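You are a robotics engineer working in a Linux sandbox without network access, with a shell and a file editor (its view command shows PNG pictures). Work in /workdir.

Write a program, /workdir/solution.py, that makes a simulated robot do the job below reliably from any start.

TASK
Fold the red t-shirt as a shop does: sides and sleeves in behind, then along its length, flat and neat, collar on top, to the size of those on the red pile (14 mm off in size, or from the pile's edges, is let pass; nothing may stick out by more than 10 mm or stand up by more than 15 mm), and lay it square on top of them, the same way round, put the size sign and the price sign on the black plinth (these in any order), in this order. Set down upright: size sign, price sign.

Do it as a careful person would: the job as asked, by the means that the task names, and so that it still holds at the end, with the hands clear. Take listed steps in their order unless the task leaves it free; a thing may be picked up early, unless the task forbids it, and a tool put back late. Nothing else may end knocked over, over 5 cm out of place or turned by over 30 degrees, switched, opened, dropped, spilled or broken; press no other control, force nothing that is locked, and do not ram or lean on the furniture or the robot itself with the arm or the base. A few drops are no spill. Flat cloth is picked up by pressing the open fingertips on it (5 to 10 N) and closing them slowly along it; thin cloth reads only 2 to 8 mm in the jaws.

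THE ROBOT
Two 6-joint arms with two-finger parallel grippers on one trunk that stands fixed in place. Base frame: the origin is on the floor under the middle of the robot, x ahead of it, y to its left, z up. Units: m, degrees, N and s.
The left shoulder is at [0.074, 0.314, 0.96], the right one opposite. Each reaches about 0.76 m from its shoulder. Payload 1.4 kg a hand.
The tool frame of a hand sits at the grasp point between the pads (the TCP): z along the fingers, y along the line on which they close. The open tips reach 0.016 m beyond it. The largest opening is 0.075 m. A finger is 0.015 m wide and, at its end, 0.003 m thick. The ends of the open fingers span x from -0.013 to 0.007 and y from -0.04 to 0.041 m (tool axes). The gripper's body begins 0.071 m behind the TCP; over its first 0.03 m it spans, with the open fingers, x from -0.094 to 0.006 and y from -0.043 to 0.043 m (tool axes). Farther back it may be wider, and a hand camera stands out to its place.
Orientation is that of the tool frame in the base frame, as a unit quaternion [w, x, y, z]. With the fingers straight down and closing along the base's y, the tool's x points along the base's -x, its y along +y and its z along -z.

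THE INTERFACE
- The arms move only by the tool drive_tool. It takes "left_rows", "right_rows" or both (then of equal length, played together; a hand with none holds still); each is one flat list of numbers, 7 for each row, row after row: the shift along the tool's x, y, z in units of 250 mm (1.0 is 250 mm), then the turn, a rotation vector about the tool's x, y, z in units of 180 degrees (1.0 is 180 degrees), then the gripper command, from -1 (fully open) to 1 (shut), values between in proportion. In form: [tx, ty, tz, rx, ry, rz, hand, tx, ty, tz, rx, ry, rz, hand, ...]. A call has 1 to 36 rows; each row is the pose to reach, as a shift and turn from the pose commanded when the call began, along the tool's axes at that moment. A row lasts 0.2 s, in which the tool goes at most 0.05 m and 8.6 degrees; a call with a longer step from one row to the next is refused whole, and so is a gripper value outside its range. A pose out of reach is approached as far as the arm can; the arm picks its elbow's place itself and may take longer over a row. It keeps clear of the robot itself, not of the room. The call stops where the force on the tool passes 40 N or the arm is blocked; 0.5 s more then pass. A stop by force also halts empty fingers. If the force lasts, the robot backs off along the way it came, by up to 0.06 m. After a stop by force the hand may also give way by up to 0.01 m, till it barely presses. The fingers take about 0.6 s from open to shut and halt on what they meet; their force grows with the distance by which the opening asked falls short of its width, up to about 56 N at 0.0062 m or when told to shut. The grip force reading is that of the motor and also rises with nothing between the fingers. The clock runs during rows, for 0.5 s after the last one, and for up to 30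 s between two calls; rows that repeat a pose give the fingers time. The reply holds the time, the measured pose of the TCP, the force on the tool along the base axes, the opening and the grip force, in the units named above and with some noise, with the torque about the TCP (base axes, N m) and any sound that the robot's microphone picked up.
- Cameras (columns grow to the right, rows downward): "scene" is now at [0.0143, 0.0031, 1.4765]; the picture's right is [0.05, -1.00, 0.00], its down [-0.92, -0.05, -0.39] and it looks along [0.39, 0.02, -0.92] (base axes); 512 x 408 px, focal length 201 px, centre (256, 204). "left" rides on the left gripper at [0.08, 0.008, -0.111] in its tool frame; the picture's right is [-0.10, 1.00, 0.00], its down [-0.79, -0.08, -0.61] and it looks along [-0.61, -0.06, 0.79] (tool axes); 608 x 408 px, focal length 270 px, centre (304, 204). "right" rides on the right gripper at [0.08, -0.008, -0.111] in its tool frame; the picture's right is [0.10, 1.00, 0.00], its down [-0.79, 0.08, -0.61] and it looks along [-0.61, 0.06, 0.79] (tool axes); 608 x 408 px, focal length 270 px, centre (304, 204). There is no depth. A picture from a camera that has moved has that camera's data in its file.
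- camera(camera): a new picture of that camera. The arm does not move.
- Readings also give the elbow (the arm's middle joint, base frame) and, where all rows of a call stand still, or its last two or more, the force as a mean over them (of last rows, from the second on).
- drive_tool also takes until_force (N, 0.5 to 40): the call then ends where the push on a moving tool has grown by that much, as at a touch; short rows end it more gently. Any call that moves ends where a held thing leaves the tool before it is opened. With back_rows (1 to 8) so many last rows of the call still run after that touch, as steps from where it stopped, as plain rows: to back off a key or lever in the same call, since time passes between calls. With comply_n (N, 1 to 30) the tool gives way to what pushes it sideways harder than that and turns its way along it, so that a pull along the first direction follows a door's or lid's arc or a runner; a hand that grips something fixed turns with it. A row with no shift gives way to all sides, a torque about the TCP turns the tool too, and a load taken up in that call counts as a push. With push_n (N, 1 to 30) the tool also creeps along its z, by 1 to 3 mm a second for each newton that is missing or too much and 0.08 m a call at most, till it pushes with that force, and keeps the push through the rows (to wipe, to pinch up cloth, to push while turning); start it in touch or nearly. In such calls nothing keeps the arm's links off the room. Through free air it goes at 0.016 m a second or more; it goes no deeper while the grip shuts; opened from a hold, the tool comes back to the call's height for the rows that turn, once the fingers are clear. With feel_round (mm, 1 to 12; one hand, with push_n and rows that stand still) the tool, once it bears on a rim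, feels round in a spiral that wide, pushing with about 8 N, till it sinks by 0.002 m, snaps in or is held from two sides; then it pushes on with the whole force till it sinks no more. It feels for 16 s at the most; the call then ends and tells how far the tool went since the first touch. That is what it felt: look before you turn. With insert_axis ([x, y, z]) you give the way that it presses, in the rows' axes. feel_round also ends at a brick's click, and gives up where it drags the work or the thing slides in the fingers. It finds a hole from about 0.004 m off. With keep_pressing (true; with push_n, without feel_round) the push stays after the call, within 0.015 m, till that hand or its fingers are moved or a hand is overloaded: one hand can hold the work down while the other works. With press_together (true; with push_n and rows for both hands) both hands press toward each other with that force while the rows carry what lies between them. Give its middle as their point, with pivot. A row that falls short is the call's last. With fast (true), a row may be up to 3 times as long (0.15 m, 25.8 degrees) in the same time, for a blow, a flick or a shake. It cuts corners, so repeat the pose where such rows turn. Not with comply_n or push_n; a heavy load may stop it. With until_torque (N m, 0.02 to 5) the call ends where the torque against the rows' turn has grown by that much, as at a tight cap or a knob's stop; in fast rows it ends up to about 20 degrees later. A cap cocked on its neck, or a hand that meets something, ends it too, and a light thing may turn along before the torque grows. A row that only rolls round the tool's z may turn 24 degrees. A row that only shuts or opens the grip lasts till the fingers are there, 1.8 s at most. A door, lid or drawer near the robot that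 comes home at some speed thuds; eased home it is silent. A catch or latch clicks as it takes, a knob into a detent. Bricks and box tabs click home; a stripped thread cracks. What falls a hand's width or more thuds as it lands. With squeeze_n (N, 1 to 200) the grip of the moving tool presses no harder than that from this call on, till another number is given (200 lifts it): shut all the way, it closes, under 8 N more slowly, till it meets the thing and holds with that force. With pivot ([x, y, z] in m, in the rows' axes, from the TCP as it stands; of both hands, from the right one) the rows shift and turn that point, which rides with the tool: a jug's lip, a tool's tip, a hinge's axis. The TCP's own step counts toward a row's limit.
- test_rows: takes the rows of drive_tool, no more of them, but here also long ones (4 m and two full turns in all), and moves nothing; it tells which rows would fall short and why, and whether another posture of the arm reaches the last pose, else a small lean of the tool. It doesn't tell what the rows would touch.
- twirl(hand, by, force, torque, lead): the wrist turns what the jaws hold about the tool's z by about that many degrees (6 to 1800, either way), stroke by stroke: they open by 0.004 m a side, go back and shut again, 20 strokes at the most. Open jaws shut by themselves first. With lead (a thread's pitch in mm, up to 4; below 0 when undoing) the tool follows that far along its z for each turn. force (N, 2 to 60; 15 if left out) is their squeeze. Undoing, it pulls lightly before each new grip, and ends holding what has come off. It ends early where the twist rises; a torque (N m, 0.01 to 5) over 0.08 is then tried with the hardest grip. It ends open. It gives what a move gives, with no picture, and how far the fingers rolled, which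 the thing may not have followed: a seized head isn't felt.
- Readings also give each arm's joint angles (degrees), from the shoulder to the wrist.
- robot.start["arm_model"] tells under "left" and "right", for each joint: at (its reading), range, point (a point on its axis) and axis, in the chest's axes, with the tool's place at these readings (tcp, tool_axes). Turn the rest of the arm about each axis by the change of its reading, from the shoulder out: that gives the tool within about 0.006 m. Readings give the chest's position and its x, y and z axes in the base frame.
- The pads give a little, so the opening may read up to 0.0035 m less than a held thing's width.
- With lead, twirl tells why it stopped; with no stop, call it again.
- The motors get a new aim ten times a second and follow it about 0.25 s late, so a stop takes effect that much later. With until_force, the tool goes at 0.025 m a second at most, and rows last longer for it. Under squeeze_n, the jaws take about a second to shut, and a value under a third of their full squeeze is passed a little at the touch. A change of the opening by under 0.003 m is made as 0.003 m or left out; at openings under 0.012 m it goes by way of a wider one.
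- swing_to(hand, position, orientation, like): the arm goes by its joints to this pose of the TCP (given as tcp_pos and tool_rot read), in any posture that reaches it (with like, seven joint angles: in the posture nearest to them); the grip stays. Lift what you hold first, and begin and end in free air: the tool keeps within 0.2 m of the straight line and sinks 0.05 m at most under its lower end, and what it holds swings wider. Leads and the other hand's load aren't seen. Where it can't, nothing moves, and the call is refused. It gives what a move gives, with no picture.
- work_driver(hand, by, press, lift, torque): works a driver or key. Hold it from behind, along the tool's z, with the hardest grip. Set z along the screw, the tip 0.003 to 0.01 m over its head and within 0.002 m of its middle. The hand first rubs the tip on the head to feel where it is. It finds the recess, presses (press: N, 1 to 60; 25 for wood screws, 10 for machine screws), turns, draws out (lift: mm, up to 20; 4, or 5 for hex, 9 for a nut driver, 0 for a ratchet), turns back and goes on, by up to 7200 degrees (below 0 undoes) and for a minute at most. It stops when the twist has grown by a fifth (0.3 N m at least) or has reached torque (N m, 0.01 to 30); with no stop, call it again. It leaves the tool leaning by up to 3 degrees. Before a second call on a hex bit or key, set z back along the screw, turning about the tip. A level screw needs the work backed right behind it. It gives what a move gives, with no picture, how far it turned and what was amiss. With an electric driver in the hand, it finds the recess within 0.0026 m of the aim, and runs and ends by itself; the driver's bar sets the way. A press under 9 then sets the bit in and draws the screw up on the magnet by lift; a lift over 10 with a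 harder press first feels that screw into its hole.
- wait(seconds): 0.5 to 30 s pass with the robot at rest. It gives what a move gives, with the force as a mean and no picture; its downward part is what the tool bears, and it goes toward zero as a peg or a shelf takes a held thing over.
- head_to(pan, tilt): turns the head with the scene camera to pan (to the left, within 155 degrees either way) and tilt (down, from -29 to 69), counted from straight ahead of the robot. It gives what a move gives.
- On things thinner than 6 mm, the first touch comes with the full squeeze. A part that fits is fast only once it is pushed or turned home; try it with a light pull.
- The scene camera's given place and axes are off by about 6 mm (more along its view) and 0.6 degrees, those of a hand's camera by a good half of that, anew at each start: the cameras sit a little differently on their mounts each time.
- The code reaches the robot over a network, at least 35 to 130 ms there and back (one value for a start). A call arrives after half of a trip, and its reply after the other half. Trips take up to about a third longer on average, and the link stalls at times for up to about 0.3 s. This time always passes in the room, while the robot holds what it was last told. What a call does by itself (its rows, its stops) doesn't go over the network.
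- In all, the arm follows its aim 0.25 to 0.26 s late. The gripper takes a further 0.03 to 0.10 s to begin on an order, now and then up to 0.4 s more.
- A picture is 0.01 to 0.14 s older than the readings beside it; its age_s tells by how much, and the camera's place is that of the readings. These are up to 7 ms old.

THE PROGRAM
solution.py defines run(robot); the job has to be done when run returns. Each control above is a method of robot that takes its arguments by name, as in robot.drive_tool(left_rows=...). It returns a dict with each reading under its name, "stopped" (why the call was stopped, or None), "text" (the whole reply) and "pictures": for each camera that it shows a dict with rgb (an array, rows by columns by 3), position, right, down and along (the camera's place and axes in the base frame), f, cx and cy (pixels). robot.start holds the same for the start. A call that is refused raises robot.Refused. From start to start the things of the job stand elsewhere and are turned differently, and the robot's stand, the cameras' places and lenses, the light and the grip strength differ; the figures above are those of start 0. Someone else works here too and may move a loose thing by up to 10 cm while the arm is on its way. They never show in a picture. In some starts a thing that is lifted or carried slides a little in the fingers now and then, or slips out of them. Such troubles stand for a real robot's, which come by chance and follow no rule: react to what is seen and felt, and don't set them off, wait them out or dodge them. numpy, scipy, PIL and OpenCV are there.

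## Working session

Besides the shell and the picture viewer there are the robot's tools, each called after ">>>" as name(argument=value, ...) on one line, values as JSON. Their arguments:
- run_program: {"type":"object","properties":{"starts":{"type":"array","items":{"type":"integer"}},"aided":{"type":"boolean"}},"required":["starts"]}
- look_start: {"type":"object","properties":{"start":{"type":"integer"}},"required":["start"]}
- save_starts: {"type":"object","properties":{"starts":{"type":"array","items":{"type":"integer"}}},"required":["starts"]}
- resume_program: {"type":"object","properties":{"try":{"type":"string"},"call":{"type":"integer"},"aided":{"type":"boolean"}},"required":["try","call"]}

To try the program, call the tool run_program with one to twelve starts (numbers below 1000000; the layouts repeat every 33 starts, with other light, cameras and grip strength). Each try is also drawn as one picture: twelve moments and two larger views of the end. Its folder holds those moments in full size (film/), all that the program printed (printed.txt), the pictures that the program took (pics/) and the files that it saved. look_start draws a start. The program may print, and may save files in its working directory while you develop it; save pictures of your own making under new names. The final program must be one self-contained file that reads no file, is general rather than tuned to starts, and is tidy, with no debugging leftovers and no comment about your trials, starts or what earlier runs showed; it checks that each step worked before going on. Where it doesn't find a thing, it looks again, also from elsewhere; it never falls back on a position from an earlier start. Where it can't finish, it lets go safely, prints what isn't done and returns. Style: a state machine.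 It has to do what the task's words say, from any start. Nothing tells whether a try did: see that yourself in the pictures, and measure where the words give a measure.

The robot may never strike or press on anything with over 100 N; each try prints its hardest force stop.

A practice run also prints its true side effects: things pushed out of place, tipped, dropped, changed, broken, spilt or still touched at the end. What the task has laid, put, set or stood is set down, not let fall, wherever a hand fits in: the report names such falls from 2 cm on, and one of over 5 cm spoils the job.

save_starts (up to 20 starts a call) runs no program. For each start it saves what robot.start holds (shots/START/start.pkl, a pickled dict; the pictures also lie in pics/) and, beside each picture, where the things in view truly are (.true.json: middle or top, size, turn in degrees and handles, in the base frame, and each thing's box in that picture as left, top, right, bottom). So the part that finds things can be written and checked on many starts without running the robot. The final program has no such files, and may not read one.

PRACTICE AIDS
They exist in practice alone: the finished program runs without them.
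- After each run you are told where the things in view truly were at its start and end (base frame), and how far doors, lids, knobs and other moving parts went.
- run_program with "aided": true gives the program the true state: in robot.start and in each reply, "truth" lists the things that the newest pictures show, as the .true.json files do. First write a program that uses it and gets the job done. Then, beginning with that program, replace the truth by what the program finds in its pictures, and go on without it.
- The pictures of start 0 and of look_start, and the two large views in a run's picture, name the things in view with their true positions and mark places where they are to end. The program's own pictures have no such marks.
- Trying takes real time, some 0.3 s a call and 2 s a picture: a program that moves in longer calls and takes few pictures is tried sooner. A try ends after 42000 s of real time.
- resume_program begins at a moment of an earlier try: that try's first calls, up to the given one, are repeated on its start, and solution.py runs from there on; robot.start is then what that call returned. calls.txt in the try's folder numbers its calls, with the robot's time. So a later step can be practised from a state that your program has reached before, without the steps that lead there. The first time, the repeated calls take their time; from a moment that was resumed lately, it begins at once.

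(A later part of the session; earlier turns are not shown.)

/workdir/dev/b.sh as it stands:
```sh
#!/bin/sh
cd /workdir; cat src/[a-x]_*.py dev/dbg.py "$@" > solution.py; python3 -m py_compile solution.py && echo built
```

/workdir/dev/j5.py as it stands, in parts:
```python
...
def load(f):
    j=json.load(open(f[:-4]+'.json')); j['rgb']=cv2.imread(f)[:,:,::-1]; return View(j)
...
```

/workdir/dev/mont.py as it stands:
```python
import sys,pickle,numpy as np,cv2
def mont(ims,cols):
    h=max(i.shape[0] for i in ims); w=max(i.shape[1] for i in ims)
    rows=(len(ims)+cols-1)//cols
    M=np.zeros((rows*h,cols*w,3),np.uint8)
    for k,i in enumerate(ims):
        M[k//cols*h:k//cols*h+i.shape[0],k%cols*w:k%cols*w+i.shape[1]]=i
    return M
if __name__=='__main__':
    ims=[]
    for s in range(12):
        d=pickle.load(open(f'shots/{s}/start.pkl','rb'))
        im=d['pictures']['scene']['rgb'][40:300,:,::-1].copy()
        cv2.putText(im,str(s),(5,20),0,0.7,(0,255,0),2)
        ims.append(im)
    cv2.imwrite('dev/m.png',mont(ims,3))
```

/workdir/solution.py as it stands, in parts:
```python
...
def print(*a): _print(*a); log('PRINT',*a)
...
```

View /workdir/dev/m.png

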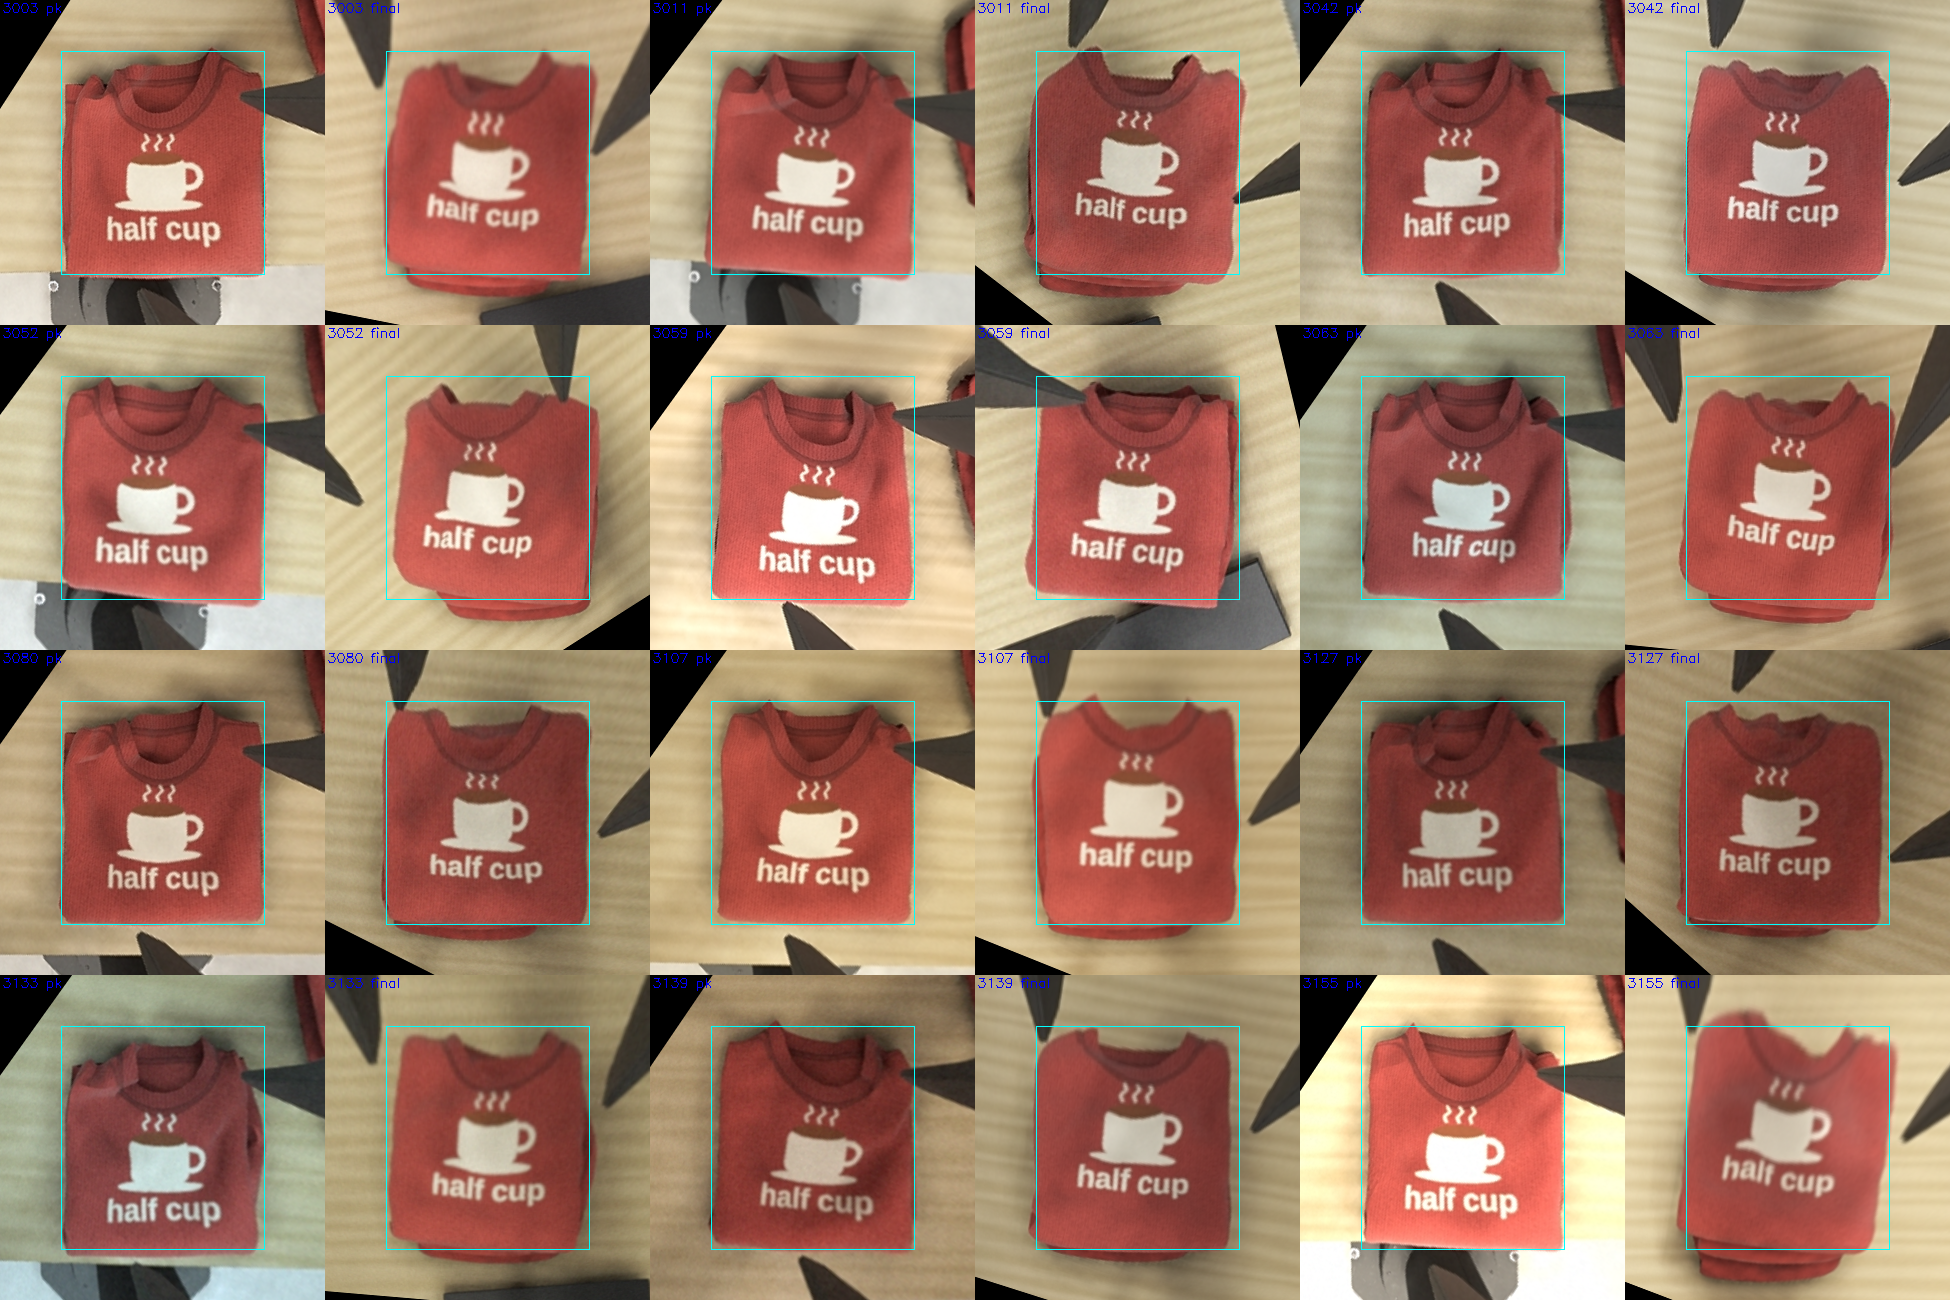

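```bash
cd /workdir && cat dev/fz.sh && (timeout 550 dev/fz.sh 0 32 | cut -c1-300 | head -5); python3 dev/final.py; wc solution.py; cp solution.py old/final_b.py; rm -rf old/src089; cp -r src old/src089
```

```text
#!/bin/sh
# fuzzed dry runs: dev/fz.sh first last
cd /workdir; dev/b.sh >/dev/null; cp solution.py /tmp/fz_solution.py
seq $1 $2 | SOL=/tmp/fz_solution.py OMP_NUM_THREADS=1 OPENBLAS_NUM_THREADS=1 xargs -P2 -I{} sh -c 'python3 dev/fake.py {} 1 2>&1 | uniq | cut -c1-130 | tr "\n" ";" > /tmp/fz_{}.txt'
for k in $(seq $1 $2); do grep -vE "^The job is done.;[0-9]+ END t [0-9.]+;$" /tmp/fz_$k.txt; done; true
1683 lines
 1682 10352 84481 solution.py
```

```bash
cd /workdir && cat dev/final.py; grep -n -i -E "truth|debug|open\(|imwrite|trial|start [0-9]" solution.py | head; cat /tmp/fz_3.txt; echo; cat dev/j1.py; cat dev/j2.py; python3 -c "
for s in range(20100,20134): print(s, s%33, end='; ')"
```

```text
"""builds the final solution.py from src and lints it"""
import glob,ast,re,sys
s='\n\n\n'.join(open(f).read().strip('\n') for f in sorted(glob.glob('/workdir/src/[a-x]_*.py')))+'\n'
out=sys.argv[1] if len(sys.argv)>1 else '/workdir/solution.py'
open(out,'w').write(s); T=ast.parse(s)
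for i,l in enumerate(s.split('\n'),1):
    if len(l)>120 or l!=l.rstrip(): print('LONG',i,len(l),l.strip())
loads=[n.id for n in ast.walk(T) if isinstance(n,ast.Name) and isinstance(n.ctx,ast.Load)]+[n.attr for n in ast.walk(T) if isinstance(n,ast.Attribute) and isinstance(n.ctx,ast.Load)]
for n in ast.walk(T):
    name=n.name if isinstance(n,(ast.FunctionDef,ast.ClassDef)) else n.id if isinstance(n,ast.Name) else n.attr if isinstance(n,ast.Attribute) else (n.asname or n.name) if isinstance(n,ast.alias) else None
    if name and name not in loads and not name.startswith('_'): print('UNUSED',name)
    if isinstance(n,ast.FunctionDef):
        own=[m.id for m in ast.walk(n) if isinstance(m,ast.Name) and isinstance(m.ctx,ast.Load)]
        for x in [a.arg for a in n.args.args]+[m.id for m in ast.walk(n) if isinstance(m,ast.Name) and isinstance(m.ctx,ast.Store)]:
            if x not in own and x not in('_','self','block'): print('UNUSED in',n.name,x)
print(len(s.split('\n')),'lines')
The job is done.;3 END t 445.2;
# end views of unaided runs: j1.py RUN [which]  -> dev/m.png ; crops of the pile (scene after patting and at the end)
import sys,glob,json,re,cv2,numpy as np
sys.path.insert(0,'/workdir/dev')
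from mont import mont
ims=[]
def blob(im):
    r=im.astype(np.float32); m=((r[...,2]-r[...,1])/(r[...,2]+r[...,1]+10)>0.27)&(r[...,1]-r[...,0]<r[...,2]-r[...,1])
    n,l,s,c=cv2.connectedComponentsWithStats(m.astype(np.uint8))
    ok=[k for k in range(1,n) if 500<s[k,4]<9000 and 180<c[k,0]<440 and 80<c[k,1]<300]
    return [c[k] for k in sorted(ok,key=lambda k:-s[k,4])]
for d in sorted(glob.glob('runs/%s_start*'%sys.argv[1])):
    fs=sorted(glob.glob(d+'/pics/*.png'))
    k=[i for i in range(len(fs)-2) if 'left' in fs[i] and 'right' in fs[i+1] and 'scene' in fs[i+2] and i>20]
    if not k: continue
    for f in (fs[k[-1]+2],[f for f in fs if 'scene' in f][-1]):
        im=cv2.imread(f); c=blob(im)
        if not c: ims.append(np.zeros((440,440,3),np.uint8)); continue
        p=cv2.getRectSubPix(im,(88,88),tuple(c[0])); p=cv2.resize(p,None,fx=3.6,fy=3.6,interpolation=cv2.INTER_CUBIC)
        cv2.putText(p,d.split('start')[-1]+' '+f[-13:-10],(3,14),0,0.5,(0,90,0),1); ims.append(p)
cv2.imwrite('dev/m.png',mont(ims,6))
# hem check pictures
import sys,glob,json,re,cv2,numpy as np
sys.path.insert(0,'/workdir/dev')
from mont import mont
def hems(d):
    out=[]
    for f in sorted(glob.glob(d+'/pics/*.json')):
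        if 'scene' in f: continue
        j=json.load(open(f)); s=1 if 'left' in f else -1
        if int(f.split('/')[-1].split('_')[0])>120 and -s*j['along'][1]>0.85 and 0.85<j['position'][2]<0.91 and j['position'][0]<0.5: out.append(f[:-5]+'.png')
    return out
if __name__=='__main__':
    ims=[]
    for d in sorted(sum((glob.glob('runs/%s_start*'%a) for a in sys.argv[1:]),[])):
        for f in hems(d):
            im=cv2.imread(f)[10:240,190:420]; im=cv2.resize(im,None,fx=0.7,fy=0.7,interpolation=cv2.INTER_AREA)
            cv2.putText(im,d.split('start')[-1]+' '+f.split('/')[-1][:5],(3,14),0,0.45,(0,90,0),1); ims.append(im)
    print(len(ims)); cv2.imwrite('dev/m.png',mont(ims,12))
20100 3; 20101 4; 20102 5; 20103 6; 20104 7; 20105 8; 20106 9; 20107 10; 20108 11; 20109 12; 20110 13; 20111 14; 20112 15; 20113 16; 20114 17; 20115 18; 20116 19; 20117 20; 20118 21; 20119 22; 20120 23; 20121 24; 20122 25; 20123 26; 20124 27; 20125 28; 20126 29; 20127 30; 20128 31; 20129 32; 20130 0; 20131 1; 20132 2; 20133 3; 
```

>>> run_program(starts=[20100,20103,20106,20109,20112,20115,20118,20121,20124,20127,20130,20132], aided=false)

```text
start 20100: the program ran to its end; ended at 575 s after 282 calls; force stops 0; side effects: none; picture: runs/090_start20100/film.png
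truly, at the start (base frame, m): red t-shirt middle [0.45, 0.018, 0.742], its own corners (two of the hem, then the upper outer ends) [[0.262, -0.109, 0.742], [0.274, 0.16, 0.745], [0.546, 0.223, 0.743], [0.528, -0.195, 0.743]], the middle of its top edge [0.61, 0.011, 0.742], 100% lying open; size sign middle [0.302, 0.262, 0.761], turned 51.0 degrees; black plinth top [0.315, -0.39, 0.755], turned -90.0 degrees; price sign middle [0.414, 0.347, 0.761], turned 16.0 degrees
truly, at the end (base frame, m): red t-shirt middle [0.572, -0.344, 0.792], its own corners (two of the hem, then the upper outer ends) [[0.634, -0.334, 0.791], [0.617, -0.367, 0.79], [0.586, -0.291, 0.794], [0.564, -0.346, 0.785]], the middle of its top edge [0.647, -0.341, 0.782], 29% lying open; size sign middle [0.321, -0.347, 0.776], turned -90.0 degrees; black plinth top [0.315, -0.39, 0.755], turned -90.0 degrees; price sign middle [0.321, -0.435, 0.776], turned -89.0 degrees
The job is done.

start 20103: the program ran to its end; ended at 620 s after 306 calls; force stops 0; side effects: none; picture: runs/090_start20103/film.png
truly, at the start (base frame, m): red t-shirt middle [0.447, -0.099, 0.742], its own corners (two of the hem, then the upper outer ends) [[0.254, -0.215, 0.742], [0.279, 0.053, 0.745], [0.555, 0.101, 0.743], [0.515, -0.315, 0.743]], the middle of its top edge [0.608, -0.114, 0.742], 100% lying open; size sign middle [0.339, 0.141, 0.761], turned 160.0 degrees; black plinth top [0.315, -0.44, 0.755], turned -90.0 degrees; price sign middle [0.385, 0.23, 0.761], turned 163.0 degrees
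truly, at the end (base frame, m): red t-shirt middle [0.552, -0.403, 0.791], its own corners (two of the hem, then the upper outer ends) [[0.617, -0.389, 0.791], [0.627, -0.432, 0.791], [0.566, -0.355, 0.794], [0.567, -0.431, 0.786]], the middle of its top edge [0.637, -0.398, 0.782], 28% lying open; size sign middle [0.318, -0.402, 0.776], turned 90.0 degrees; black plinth top [0.315, -0.44, 0.755], turned -90.0 degrees; price sign middle [0.318, -0.488, 0.776], turned 91.0 degrees
The job is done.

start 20106: the program ran to its end; ended at 689 s after 334 calls; force stops 0; side effects: none; picture: runs/090_start20106/film.png
truly, at the start (base frame, m): red t-shirt middle [0.483, -0.062, 0.742], its own corners (two of the hem, then the upper outer ends) [[0.304, -0.202, 0.742], [0.297, 0.067, 0.745], [0.564, 0.149, 0.743], [0.576, -0.269, 0.743]], the middle of its top edge [0.643, -0.057, 0.742], 100% lying open; size sign middle [0.389, 0.121, 0.761], turned -124.0 degrees; black plinth top [0.365, -0.44, 0.755], turned -90.0 degrees; price sign middle [0.585, 0.33, 0.761], turned -101.0 degrees; folded red t-shirt middle [0.56, -0.39, 0.77], turned -73.0 degrees; folded red t-shirt middle [0.557, -0.383, 0.75], turned -76.0 degrees
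truly, at the end (base frame, m): red t-shirt middle [0.547, -0.388, 0.791], its own corners (two of the hem, then the upper outer ends) [[0.61, -0.372, 0.79], [0.622, -0.425, 0.789], [0.563, -0.34, 0.796], [0.545, -0.415, 0.785]], the middle of its top edge [0.634, -0.373, 0.786], 29% lying open; size sign middle [0.363, -0.394, 0.776], turned 90.0 degrees; black plinth top [0.365, -0.44, 0.755], turned -90.0 degrees; price sign middle [0.362, -0.481, 0.776], turned -91.0 degrees
fold_length: the fingers did not catch the cloth
fold_length: the fingers did not catch the cloth
place_signs: the left hand has no way to move the sign
The job is done.

start 20109: the program ran to its end; ended at 566 s after 276 calls; force stops 0; side effects: none; picture: runs/090_start20109/film.png
truly, at the start (base frame, m): red t-shirt middle [0.472, 0.08, 0.742], its own corners (two of the hem, then the upper outer ends) [[0.332, -0.098, 0.742], [0.261, 0.162, 0.745], [0.502, 0.305, 0.743], [0.612, -0.099, 0.743]], the middle of its top edge [0.628, 0.122, 0.742], 100% lying open; size sign middle [0.324, 0.356, 0.761], turned -120.0 degrees; black plinth top [0.315, -0.29, 0.755], turned -90.0 degrees; price sign middle [0.452, 0.443, 0.761], turned -40.0 degrees; folded red t-shirt middle [0.466, -0.319, 0.77], turned -82.0 degrees; folded red t-shirt middle [0.464, -0.312, 0.75], turned -85.0 degrees
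truly, at the end (base frame, m): red t-shirt middle [0.458, -0.31, 0.791], its own corners (two of the hem, then the upper outer ends) [[0.519, -0.303, 0.79], [0.52, -0.342, 0.789], [0.46, -0.256, 0.795], [0.465, -0.326, 0.785]], the middle of its top edge [0.544, -0.324, 0.782], 29% lying open; size sign middle [0.315, -0.332, 0.776], turned 91.0 degrees; black plinth top [0.315, -0.29, 0.755], turned -90.0 degrees; price sign middle [0.314, -0.245, 0.776], turned -90.0 degrees; folded red t-shirt middle [0.469, -0.315, 0.77], turned -92.0 degrees; folded red t-shirt middle [0.467, -0.316, 0.75], turned -91.0 degrees
The job is done.

start 20112: the program ran to its end; ended at 600 s after 299 calls; force stops 0; side effects: none; picture: runs/090_start20112/film.png
truly, at the start (base frame, m): red t-shirt middle [0.465, 0.016, 0.742], its own corners (two of the hem, then the upper outer ends) [[0.294, -0.133, 0.742], [0.272, 0.136, 0.745], [0.535, 0.232, 0.743], [0.569, -0.185, 0.743]], the middle of its top edge [0.625, 0.029, 0.742], 100% lying open; size sign middle [0.387, 0.221, 0.761], turned -12.0 degrees; black plinth top [0.315, -0.34, 0.755], turned -90.0 degrees; price sign middle [0.313, 0.263, 0.761], turned 66.0 degrees; folded red t-shirt middle [0.455, -0.413, 0.77], turned -98.0 degrees; folded red t-shirt middle [0.452, -0.416, 0.75], turned -101.0 degrees
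truly, at the end (base frame, m): red t-shirt middle [0.448, -0.409, 0.791], its own corners (two of the hem, then the upper outer ends) [[0.515, -0.41, 0.791], [0.508, -0.463, 0.79], [0.476, -0.368, 0.794], [0.455, -0.448, 0.787]], the middle of its top edge [0.534, -0.434, 0.782], 29% lying open; size sign middle [0.313, -0.298, 0.776], turned -92.0 degrees; black plinth top [0.315, -0.34, 0.755], turned -90.0 degrees; price sign middle [0.311, -0.384, 0.776], turned 90.0 degrees; folded red t-shirt middle [0.456, -0.414, 0.77], turned -103.0 degrees; folded red t-shirt middle [0.452, -0.424, 0.75], turned -101.0 degrees
The job is done.

start 20115: the program ran to its end; ended at 683 s after 339 calls; force stops 0; side effects: none; picture: runs/090_start20115/film.png
truly, at the start (base frame, m): red t-shirt middle [0.509, -0.09, 0.742], its own corners (two of the hem, then the upper outer ends) [[0.317, -0.212, 0.742], [0.337, 0.057, 0.745], [0.611, 0.112, 0.743], [0.581, -0.305, 0.743]], the middle of its top edge [0.669, -0.102, 0.742], 100% lying open; size sign middle [0.367, 0.215, 0.761], turned 1.0 degrees; black plinth top [0.365, -0.44, 0.755], turned -90.0 degrees; price sign middle [0.372, 0.287, 0.761], turned 145.0 degrees
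truly, at the end (base frame, m): red t-shirt middle [0.51, -0.453, 0.791], its own corners (two of the hem, then the upper outer ends) [[0.575, -0.44, 0.794], [0.577, -0.488, 0.79], [0.533, -0.416, 0.794], [0.516, -0.471, 0.785]], the middle of its top edge [0.598, -0.444, 0.782], 30% lying open; size sign middle [0.364, -0.395, 0.776], turned -92.0 degrees; black plinth top [0.365, -0.44, 0.755], turned -90.0 degrees; price sign middle [0.361, -0.482, 0.776], turned 90.0 degrees; folded red t-shirt middle [0.521, -0.455, 0.77], turned -83.0 degrees; folded red t-shirt middle [0.518, -0.45, 0.75], turned -82.0 degrees
The job is done.

start 20118: the program ran to its end; ended at 651 s after 314 calls; force stops 0; side effects: none; picture: runs/090_start20118/film.png
truly, at the start (base frame, m): red t-shirt middle [0.547, -0.03, 0.742], its own corners (two of the hem, then the upper outer ends) [[0.382, -0.186, 0.742], [0.349, 0.081, 0.745], [0.608, 0.189, 0.743], [0.659, -0.226, 0.743]], the middle of its top edge [0.706, -0.01, 0.742], 100% lying open; size sign middle [0.392, 0.349, 0.761], turned -58.0 degrees; black plinth top [0.365, -0.39, 0.755], turned -90.0 degrees; price sign middle [0.339, 0.271, 0.761], turned 123.0 degrees
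truly, at the end (base frame, m): red t-shirt middle [0.535, -0.442, 0.791], its own corners (two of the hem, then the upper outer ends) [[0.597, -0.454, 0.791], [0.589, -0.493, 0.791], [0.569, -0.401, 0.794], [0.546, -0.477, 0.788]], the middle of its top edge [0.614, -0.472, 0.782], 28% lying open; size sign middle [0.361, -0.434, 0.776], turned -90.0 degrees; black plinth top [0.365, -0.39, 0.755], turned -90.0 degrees; price sign middle [0.359, -0.35, 0.776], turned 92.0 degrees; folded red t-shirt middle [0.547, -0.441, 0.77], turned -109.0 degrees
The job is done.

start 20121: the program ran to its end; ended at 602 s after 292 calls; force stops 0; side effects: none; picture: runs/090_start20121/film.png
truly, at the start (base frame, m): red t-shirt middle [0.551, -0.027, 0.742], its own corners (two of the hem, then the upper outer ends) [[0.386, -0.182, 0.742], [0.354, 0.085, 0.745], [0.613, 0.191, 0.743], [0.662, -0.224, 0.743]], the middle of its top edge [0.71, -0.008, 0.742], 100% lying open; size sign middle [0.398, 0.3, 0.761], turned 91.0 degrees; black plinth top [0.365, -0.39, 0.755], turned -90.0 degrees; price sign middle [0.441, 0.371, 0.761], turned 8.0 degrees; folded red t-shirt middle [0.567, -0.373, 0.77], turned -63.0 degrees; folded red t-shirt middle [0.562, -0.367, 0.75], turned -66.0 degrees
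truly, at the end (base frame, m): red t-shirt middle [0.555, -0.371, 0.791], its own corners (two of the hem, then the upper outer ends) [[0.617, -0.347, 0.792], [0.625, -0.383, 0.79], [0.575, -0.327, 0.794], [0.574, -0.395, 0.787]], the middle of its top edge [0.623, -0.344, 0.782], 28% lying open; size sign middle [0.372, -0.344, 0.776], turned 88.0 degrees; black plinth top [0.365, -0.39, 0.755], turned -90.0 degrees; price sign middle [0.375, -0.434, 0.776], turned -92.0 degrees
The job is done.

start 20124: the program ran to its end; ended at 559 s after 268 calls; force stops 0; side effects: none; picture: runs/090_start20124/film.png
truly, at the start (base frame, m): red t-shirt middle [0.43, 0.1, 0.742], its own corners (two of the hem, then the upper outer ends) [[0.253, -0.042, 0.742], [0.242, 0.227, 0.745], [0.509, 0.312, 0.743], [0.526, -0.105, 0.743]], the middle of its top edge [0.59, 0.106, 0.742], 100% lying open; size sign middle [0.378, 0.377, 0.761], turned -127.0 degrees; black plinth top [0.315, -0.29, 0.755], turned -90.0 degrees; price sign middle [0.451, 0.371, 0.761], turned -50.0 degrees; folded red t-shirt middle [0.523, -0.279, 0.77], turned -107.0 degrees; folded red t-shirt middle [0.52, -0.282, 0.75], turned -109.0 degrees
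truly, at the end (base frame, m): red t-shirt middle [0.5, -0.273, 0.791], its own corners (two of the hem, then the upper outer ends) [[0.561, -0.281, 0.79], [0.545, -0.324, 0.79], [0.54, -0.249, 0.794], [0.506, -0.308, 0.787]], the middle of its top edge [0.587, -0.301, 0.782], 30% lying open; size sign middle [0.315, -0.249, 0.776], turned 91.0 degrees; black plinth top [0.315, -0.29, 0.755], turned -90.0 degrees; price sign middle [0.315, -0.337, 0.776], turned -89.0 degrees
The job is done.

start 20127: the program ran to its end; ended at 693 s after 326 calls; force stops 0; side effects: none; picture: runs/090_start20127/film.png
truly, at the start (base frame, m): red t-shirt middle [0.474, 0.036, 0.742], its own corners (two of the hem, then the upper outer ends) [[0.286, -0.092, 0.742], [0.297, 0.177, 0.745], [0.569, 0.241, 0.743], [0.553, -0.177, 0.743]], the middle of its top edge [0.634, 0.029, 0.742], 100% lying open; size sign middle [0.47, 0.286, 0.761], turned -9.0 degrees; black plinth top [0.365, -0.34, 0.755], turned -90.0 degrees; price sign middle [0.569, 0.391, 0.761], turned 51.0 degrees
truly, at the end (base frame, m): red t-shirt middle [0.495, -0.444, 0.791], its own corners (two of the hem, then the upper outer ends) [[0.554, -0.45, 0.793], [0.549, -0.494, 0.79], [0.521, -0.399, 0.796], [0.512, -0.478, 0.785]], the middle of its top edge [0.567, -0.465, 0.782], 29% lying open; size sign middle [0.35, -0.391, 0.776], turned -91.0 degrees; black plinth top [0.365, -0.34, 0.755], turned -90.0 degrees; price sign middle [0.363, -0.305, 0.776], turned -90.0 degrees; folded red t-shirt middle [0.506, -0.446, 0.77], turned -99.0 degrees; folded red t-shirt middle [0.502, -0.452, 0.75], turned -97.0 degrees
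The job is done.

start 20130: the program ran to its end; ended at 592 s after 284 calls; force stops 0; side effects: none; picture: runs/090_start20130/film.png
truly, at the start (base frame, m): red t-shirt middle [0.572, 0.029, 0.742], its own corners (two of the hem, then the upper outer ends) [[0.392, -0.109, 0.742], [0.387, 0.16, 0.745], [0.655, 0.24, 0.743], [0.663, -0.179, 0.743]], the middle of its top edge [0.732, 0.032, 0.742], 100% lying open; size sign middle [0.403, 0.256, 0.761], turned -17.0 degrees; black plinth top [0.415, -0.34, 0.755], turned -90.0 degrees; price sign middle [0.531, 0.432, 0.761], turned -111.0 degrees; folded red t-shirt middle [0.573, -0.278, 0.77], turned -105.0 degrees; folded red t-shirt middle [0.57, -0.282, 0.75], turned -108.0 degrees
truly, at the end (base frame, m): red t-shirt middle [0.552, -0.274, 0.791], its own corners (two of the hem, then the upper outer ends) [[0.62, -0.294, 0.792], [0.605, -0.294, 0.789], [0.596, -0.241, 0.794], [0.556, -0.297, 0.789]], the middle of its top edge [0.635, -0.284, 0.782], 28% lying open; size sign middle [0.415, -0.384, 0.776], turned -89.0 degrees; black plinth top [0.415, -0.34, 0.755], turned -90.0 degrees; price sign middle [0.403, -0.296, 0.776], turned 90.0 degrees
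The job is done.

start 20132: the program ran to its end; ended at 562 s after 274 calls; force stops 0; side effects: none; picture: runs/090_start20132/film.png
truly, at the start (base frame, m): red t-shirt middle [0.473, 0.026, 0.742], its own corners (two of the hem, then the upper outer ends) [[0.303, -0.124, 0.742], [0.279, 0.144, 0.745], [0.541, 0.242, 0.743], [0.579, -0.174, 0.743]], the middle of its top edge [0.633, 0.041, 0.742], 100% lying open; size sign middle [0.25, 0.457, 0.761], turned -86.0 degrees; black plinth top [0.265, -0.34, 0.755], turned -90.0 degrees; price sign middle [0.262, 0.312, 0.761], turned 153.0 degrees
truly, at the end (base frame, m): red t-shirt middle [0.51, -0.328, 0.791], its own corners (two of the hem, then the upper outer ends) [[0.583, -0.322, 0.791], [0.566, -0.366, 0.789], [0.538, -0.293, 0.794], [0.518, -0.365, 0.785]], the middle of its top edge [0.593, -0.345, 0.782], 28% lying open; size sign middle [0.263, -0.299, 0.776], turned 87.0 degrees; black plinth top [0.265, -0.34, 0.755], turned -90.0 degrees; price sign middle [0.263, -0.385, 0.776], turned 90.0 degrees
The job is done.
```

```bash
cd /workdir && python3 dev/j1.py 090
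```

```text
(no output)
```

View /workdir/dev/m.png

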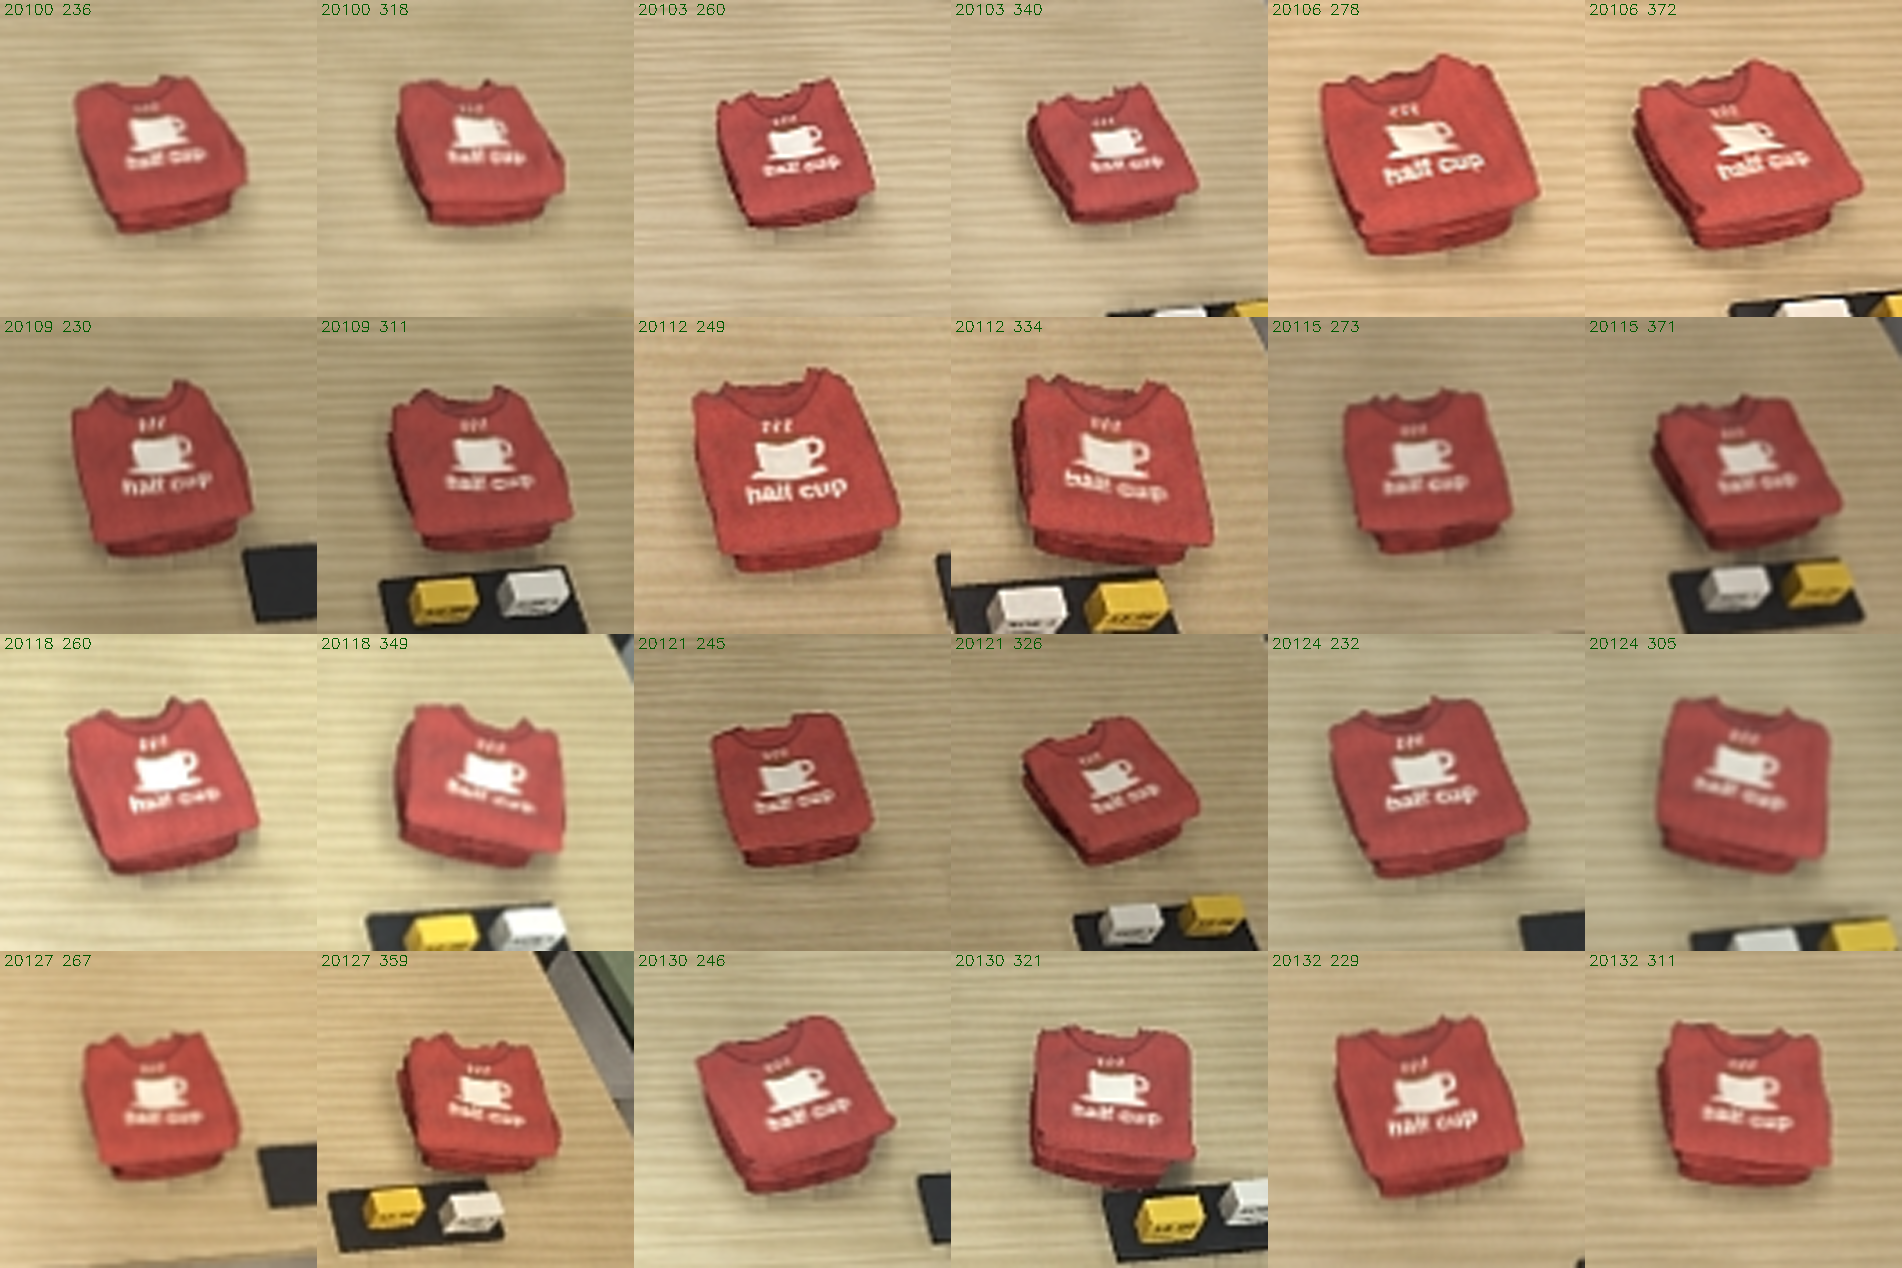

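```bash
cd /workdir && python3 -c "
import json
for t in json.load(open('shots/3042/pics/000_scene.true.json')) if isinstance(json.load(open('shots/3042/pics/000_scene.true.json')),list) else [json.load(open('shots/3042/pics/000_scene.true.json'))]: print(str(t)[:900])
" | cut -c1-2500; for d in runs/089_start*; do echo -n "${d: -4} "; grep -E "MEAS (pk|laid|final)" $d/log.txt | sed -E 's/\([^)]*\)//; s/MEAS//' | tr '\n' ' '; grep "TRUE end shirt" $d/log.txt | tail -1 | python3 -c "
import sys,re,numpy as np
l=sys.stdin.read(); v=list(map(float,re.findall(r'-?\d+\.\d+',l))); print('neck %.0f top %.3f'%(1000*np.hypot(v[-3]-v[0],v[-2]-v[1]),v[3]))"; done
```

```text
{'time_s': 0.0, 'things': [{'name': 'red t-shirt', 'centre': [0.447, -0.099, 0.742], 'corners': [[0.515, -0.315, 0.743], [0.555, 0.101, 0.743], [0.279, 0.053, 0.745], [0.254, -0.215, 0.742]], 'top_z': 0.749, 'own_corners': [[0.254, -0.215, 0.742], [0.279, 0.053, 0.745], [0.555, 0.101, 0.743], [0.515, -0.315, 0.743]], 'lies_open': 1.0, 'neck': [0.608, -0.114, 0.742], 'box': [178, 140, 283, 230]}, {'name': 'size sign', 'centre': [0.339, 0.141, 0.761], 'size': [0.052, 0.026, 0.042], 'yaw': 160.0, 'tilt': 0, 'foot_top_z': [0.74, 0.782], 'box': [172, 211, 185, 229]}, {'name': 'black plinth', 'top': [0.315, -0.44, 0.755], 'size': [0.184, 0.07], 'yaw': -90.0}, {'name': 'price sign', 'centre': [0.385, 0.23, 0.761], 'size': [0.052, 0.026, 0.042], 'yaw': 163.0, 'tilt': 0, 'foot_top_z': [0.74, 0.782], 'box': [143, 207, 157, 225]}, {'name': 'folded red t-shirt', 'centre': [0.579, -0.403, 0.77], 'siz
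3003  pk  u [-91. 122.] v [-124.   81.] size [[214. 205.]]  laid  u [-108.   86.] v [-83.  81.] size [[194. 164.]]  final  u [-108.   83.] v [-84.  83.] size [[191. 167.]] neck 86 top 0.811
3011  pk  u [-93. 108.] v [-124.   86.] size [[201. 211.]]  laid  u [-108.   88.] v [-83.  84.] size [[195. 166.]]  final  u [-108.   88.] v [-82.  91.] size [[196. 173.]] neck 91 top 0.814
3042  pk  u [-93. 123.] v [-124.   81.] size [[216. 205.]]  laid  u [-106.   80.] v [-79.  81.] size [[186. 159.]]  final  u [-104.   76.] v [-79.  83.] size [[180. 162.]] neck 92 top 0.805
3052  pk  u [-94. 123.] v [-124.   80.] size [[217. 204.]]  laid  u [-108.   79.] v [-84.  81.] size [[187. 165.]]  final  u [-107.   78.] v [-89.  73.] size [[185. 162.]] neck 83 top 0.811
3059  pk  u [-94.  86.] v [-124.   81.] size [[181. 205.]]  laid  u [-100.   77.] v [-74.  86.] size [[176. 160.]]  final  u [-87.  82.] v [-80.  87.] size [[169. 167.]] neck 89 top 0.808
3063  pk  u [-92. 122.] v [-120.   80.] size [[214. 200.]]  laid  u [-103.   87.] v [-83.  84.] size [[190. 167.]]  final  u [-109.   80.] v [-83.  86.] size [[189. 169.]] neck 93 top 0.810
3080  pk  u [-90. 123.] v [-124.   82.] size [[214. 206.]]  laid  u [-107.   80.] v [-84.  79.] size [[186. 163.]]  final  u [-102.   81.] v [-79.  85.] size [[183. 165.]] neck 89 top 0.807
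3107  pk  u [-90. 123.] v [-124.   76.] size [[213. 200.]]  laid  u [-108.   87.] v [-81.  74.] size [[195. 155.]]  final  u [-102.   89.] v [-78.  84.] size [[192. 163.]] neck 83 top 0.810
3127  pk  u [-90. 103.] v [-124.   80.] size [[194. 204.]]  laid  u [-101.   83.] v [-82.  81.] size [[184. 163.]]  final  u [-100.   83.] v [-73.  89.] size [[182. 162.]] neck 93 top 0.806
3133  pk  u [-95. 122.] v [-117.   79.] size [[217. 196.]]  laid  u [-103.   81.] v [-84.  81.] size [[183. 165.]]  final  u [-101.   80.] v [-85.  79.] size [[181. 164.]] neck 86 top 0.809
3139  pk  u [-92.  93.] v [-82.  82.] size [[186. 164.]]  laid  u [-106.   78.] v [-82.  78.] size [[184. 160.]]  final  u [-100.   84.] v [-72.  87.] size [[184. 159.]] neck 91 top 0.807
3155  pk  u [-90. 123.] v [-124.   79.] size [[213. 202.]]  laid  u [-107.   89.] v [-78.  88.] size [[196. 166.]]  final  u [-117.   94.] v [-83.  89.] size [[211. 171.]] neck 83 top 0.808
```

```bash
cd /workdir && ls runs/090_start20121/film runs/090_start20121 && python3 -c "
from PIL import Image
import glob
for f in sorted(glob.glob('runs/090_start20121/film/*'))[-4:]+['runs/090_start20121/film.png']:
    if f.endswith('png'): print(f, Image.open(f).size)"; ls dev | tr '\n' ' '
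```

```text
runs/090_start20121:
calls.txt
film
film.png
pics
printed.txt
solution.py

runs/090_start20121/film:
00_0s.png
01_68s.png
02_99s.png
03_171s.png
04_252s.png
05_326s.png
06_347s.png
07_443s.png
08_516s.png
09_546s.png
10_573s.png
11_602s.png
runs/090_start20121/film/08_516s.png (640, 400)
runs/090_start20121/film/09_546s.png (640, 400)
runs/090_start20121/film/10_573s.png (640, 400)
runs/090_start20121/film/11_602s.png (640, 400)
runs/090_start20121/film.png (1280, 1000)
b.sh bb.sh c.py cal.py cal2.py cal3.py cal4.py counter dbg.py e1.py e10.py e11.py e12.py e13.py e14.py e15.py e16.py e17.py e18.py e19.py e2.py e20.py e21.py e22.py e23.py e24.py e25.py e26.py e27.py e28.py e29.py e3.py e30.py e31.py e32.py e33.py e34.py e35.py e36.py e4.py e5.py e6.py e7.py e8.py e9.py ed.py fake.py fake2.py final.py fz.sh g.sh h11.py h12.py h14.py h15.py h16.py h17.py h18.py h19.py h20.py h21.py h22.py h23.py h24.py h25.py h26.py h27.py h28.py h29.py h30.py h31.py h32.py h33.py h34.py h35.py h36.py h37.py h38.py h39.py h40.py h41.py h42.py h43.py h44.py h45.py h46.py h47.py h48.py h49.py h50.py h51.py h52.py h53.py h54.py h55.py h56.py h57.py h58.py h59.py h60.py h9.py handerr.py j1.py j2.py j3.py j4.py j5.py j6.py j7.py j8.py j9.py kin.py l2.py lay.py lib0.py list.py lv.py m.png m2.png mont.py o.sh ortho.py p.sh par par.json pc.py piles.py prep.pkl rec.py t1.py t2.py t3.py tips.py tmpl.py v.py views.pkl 
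```

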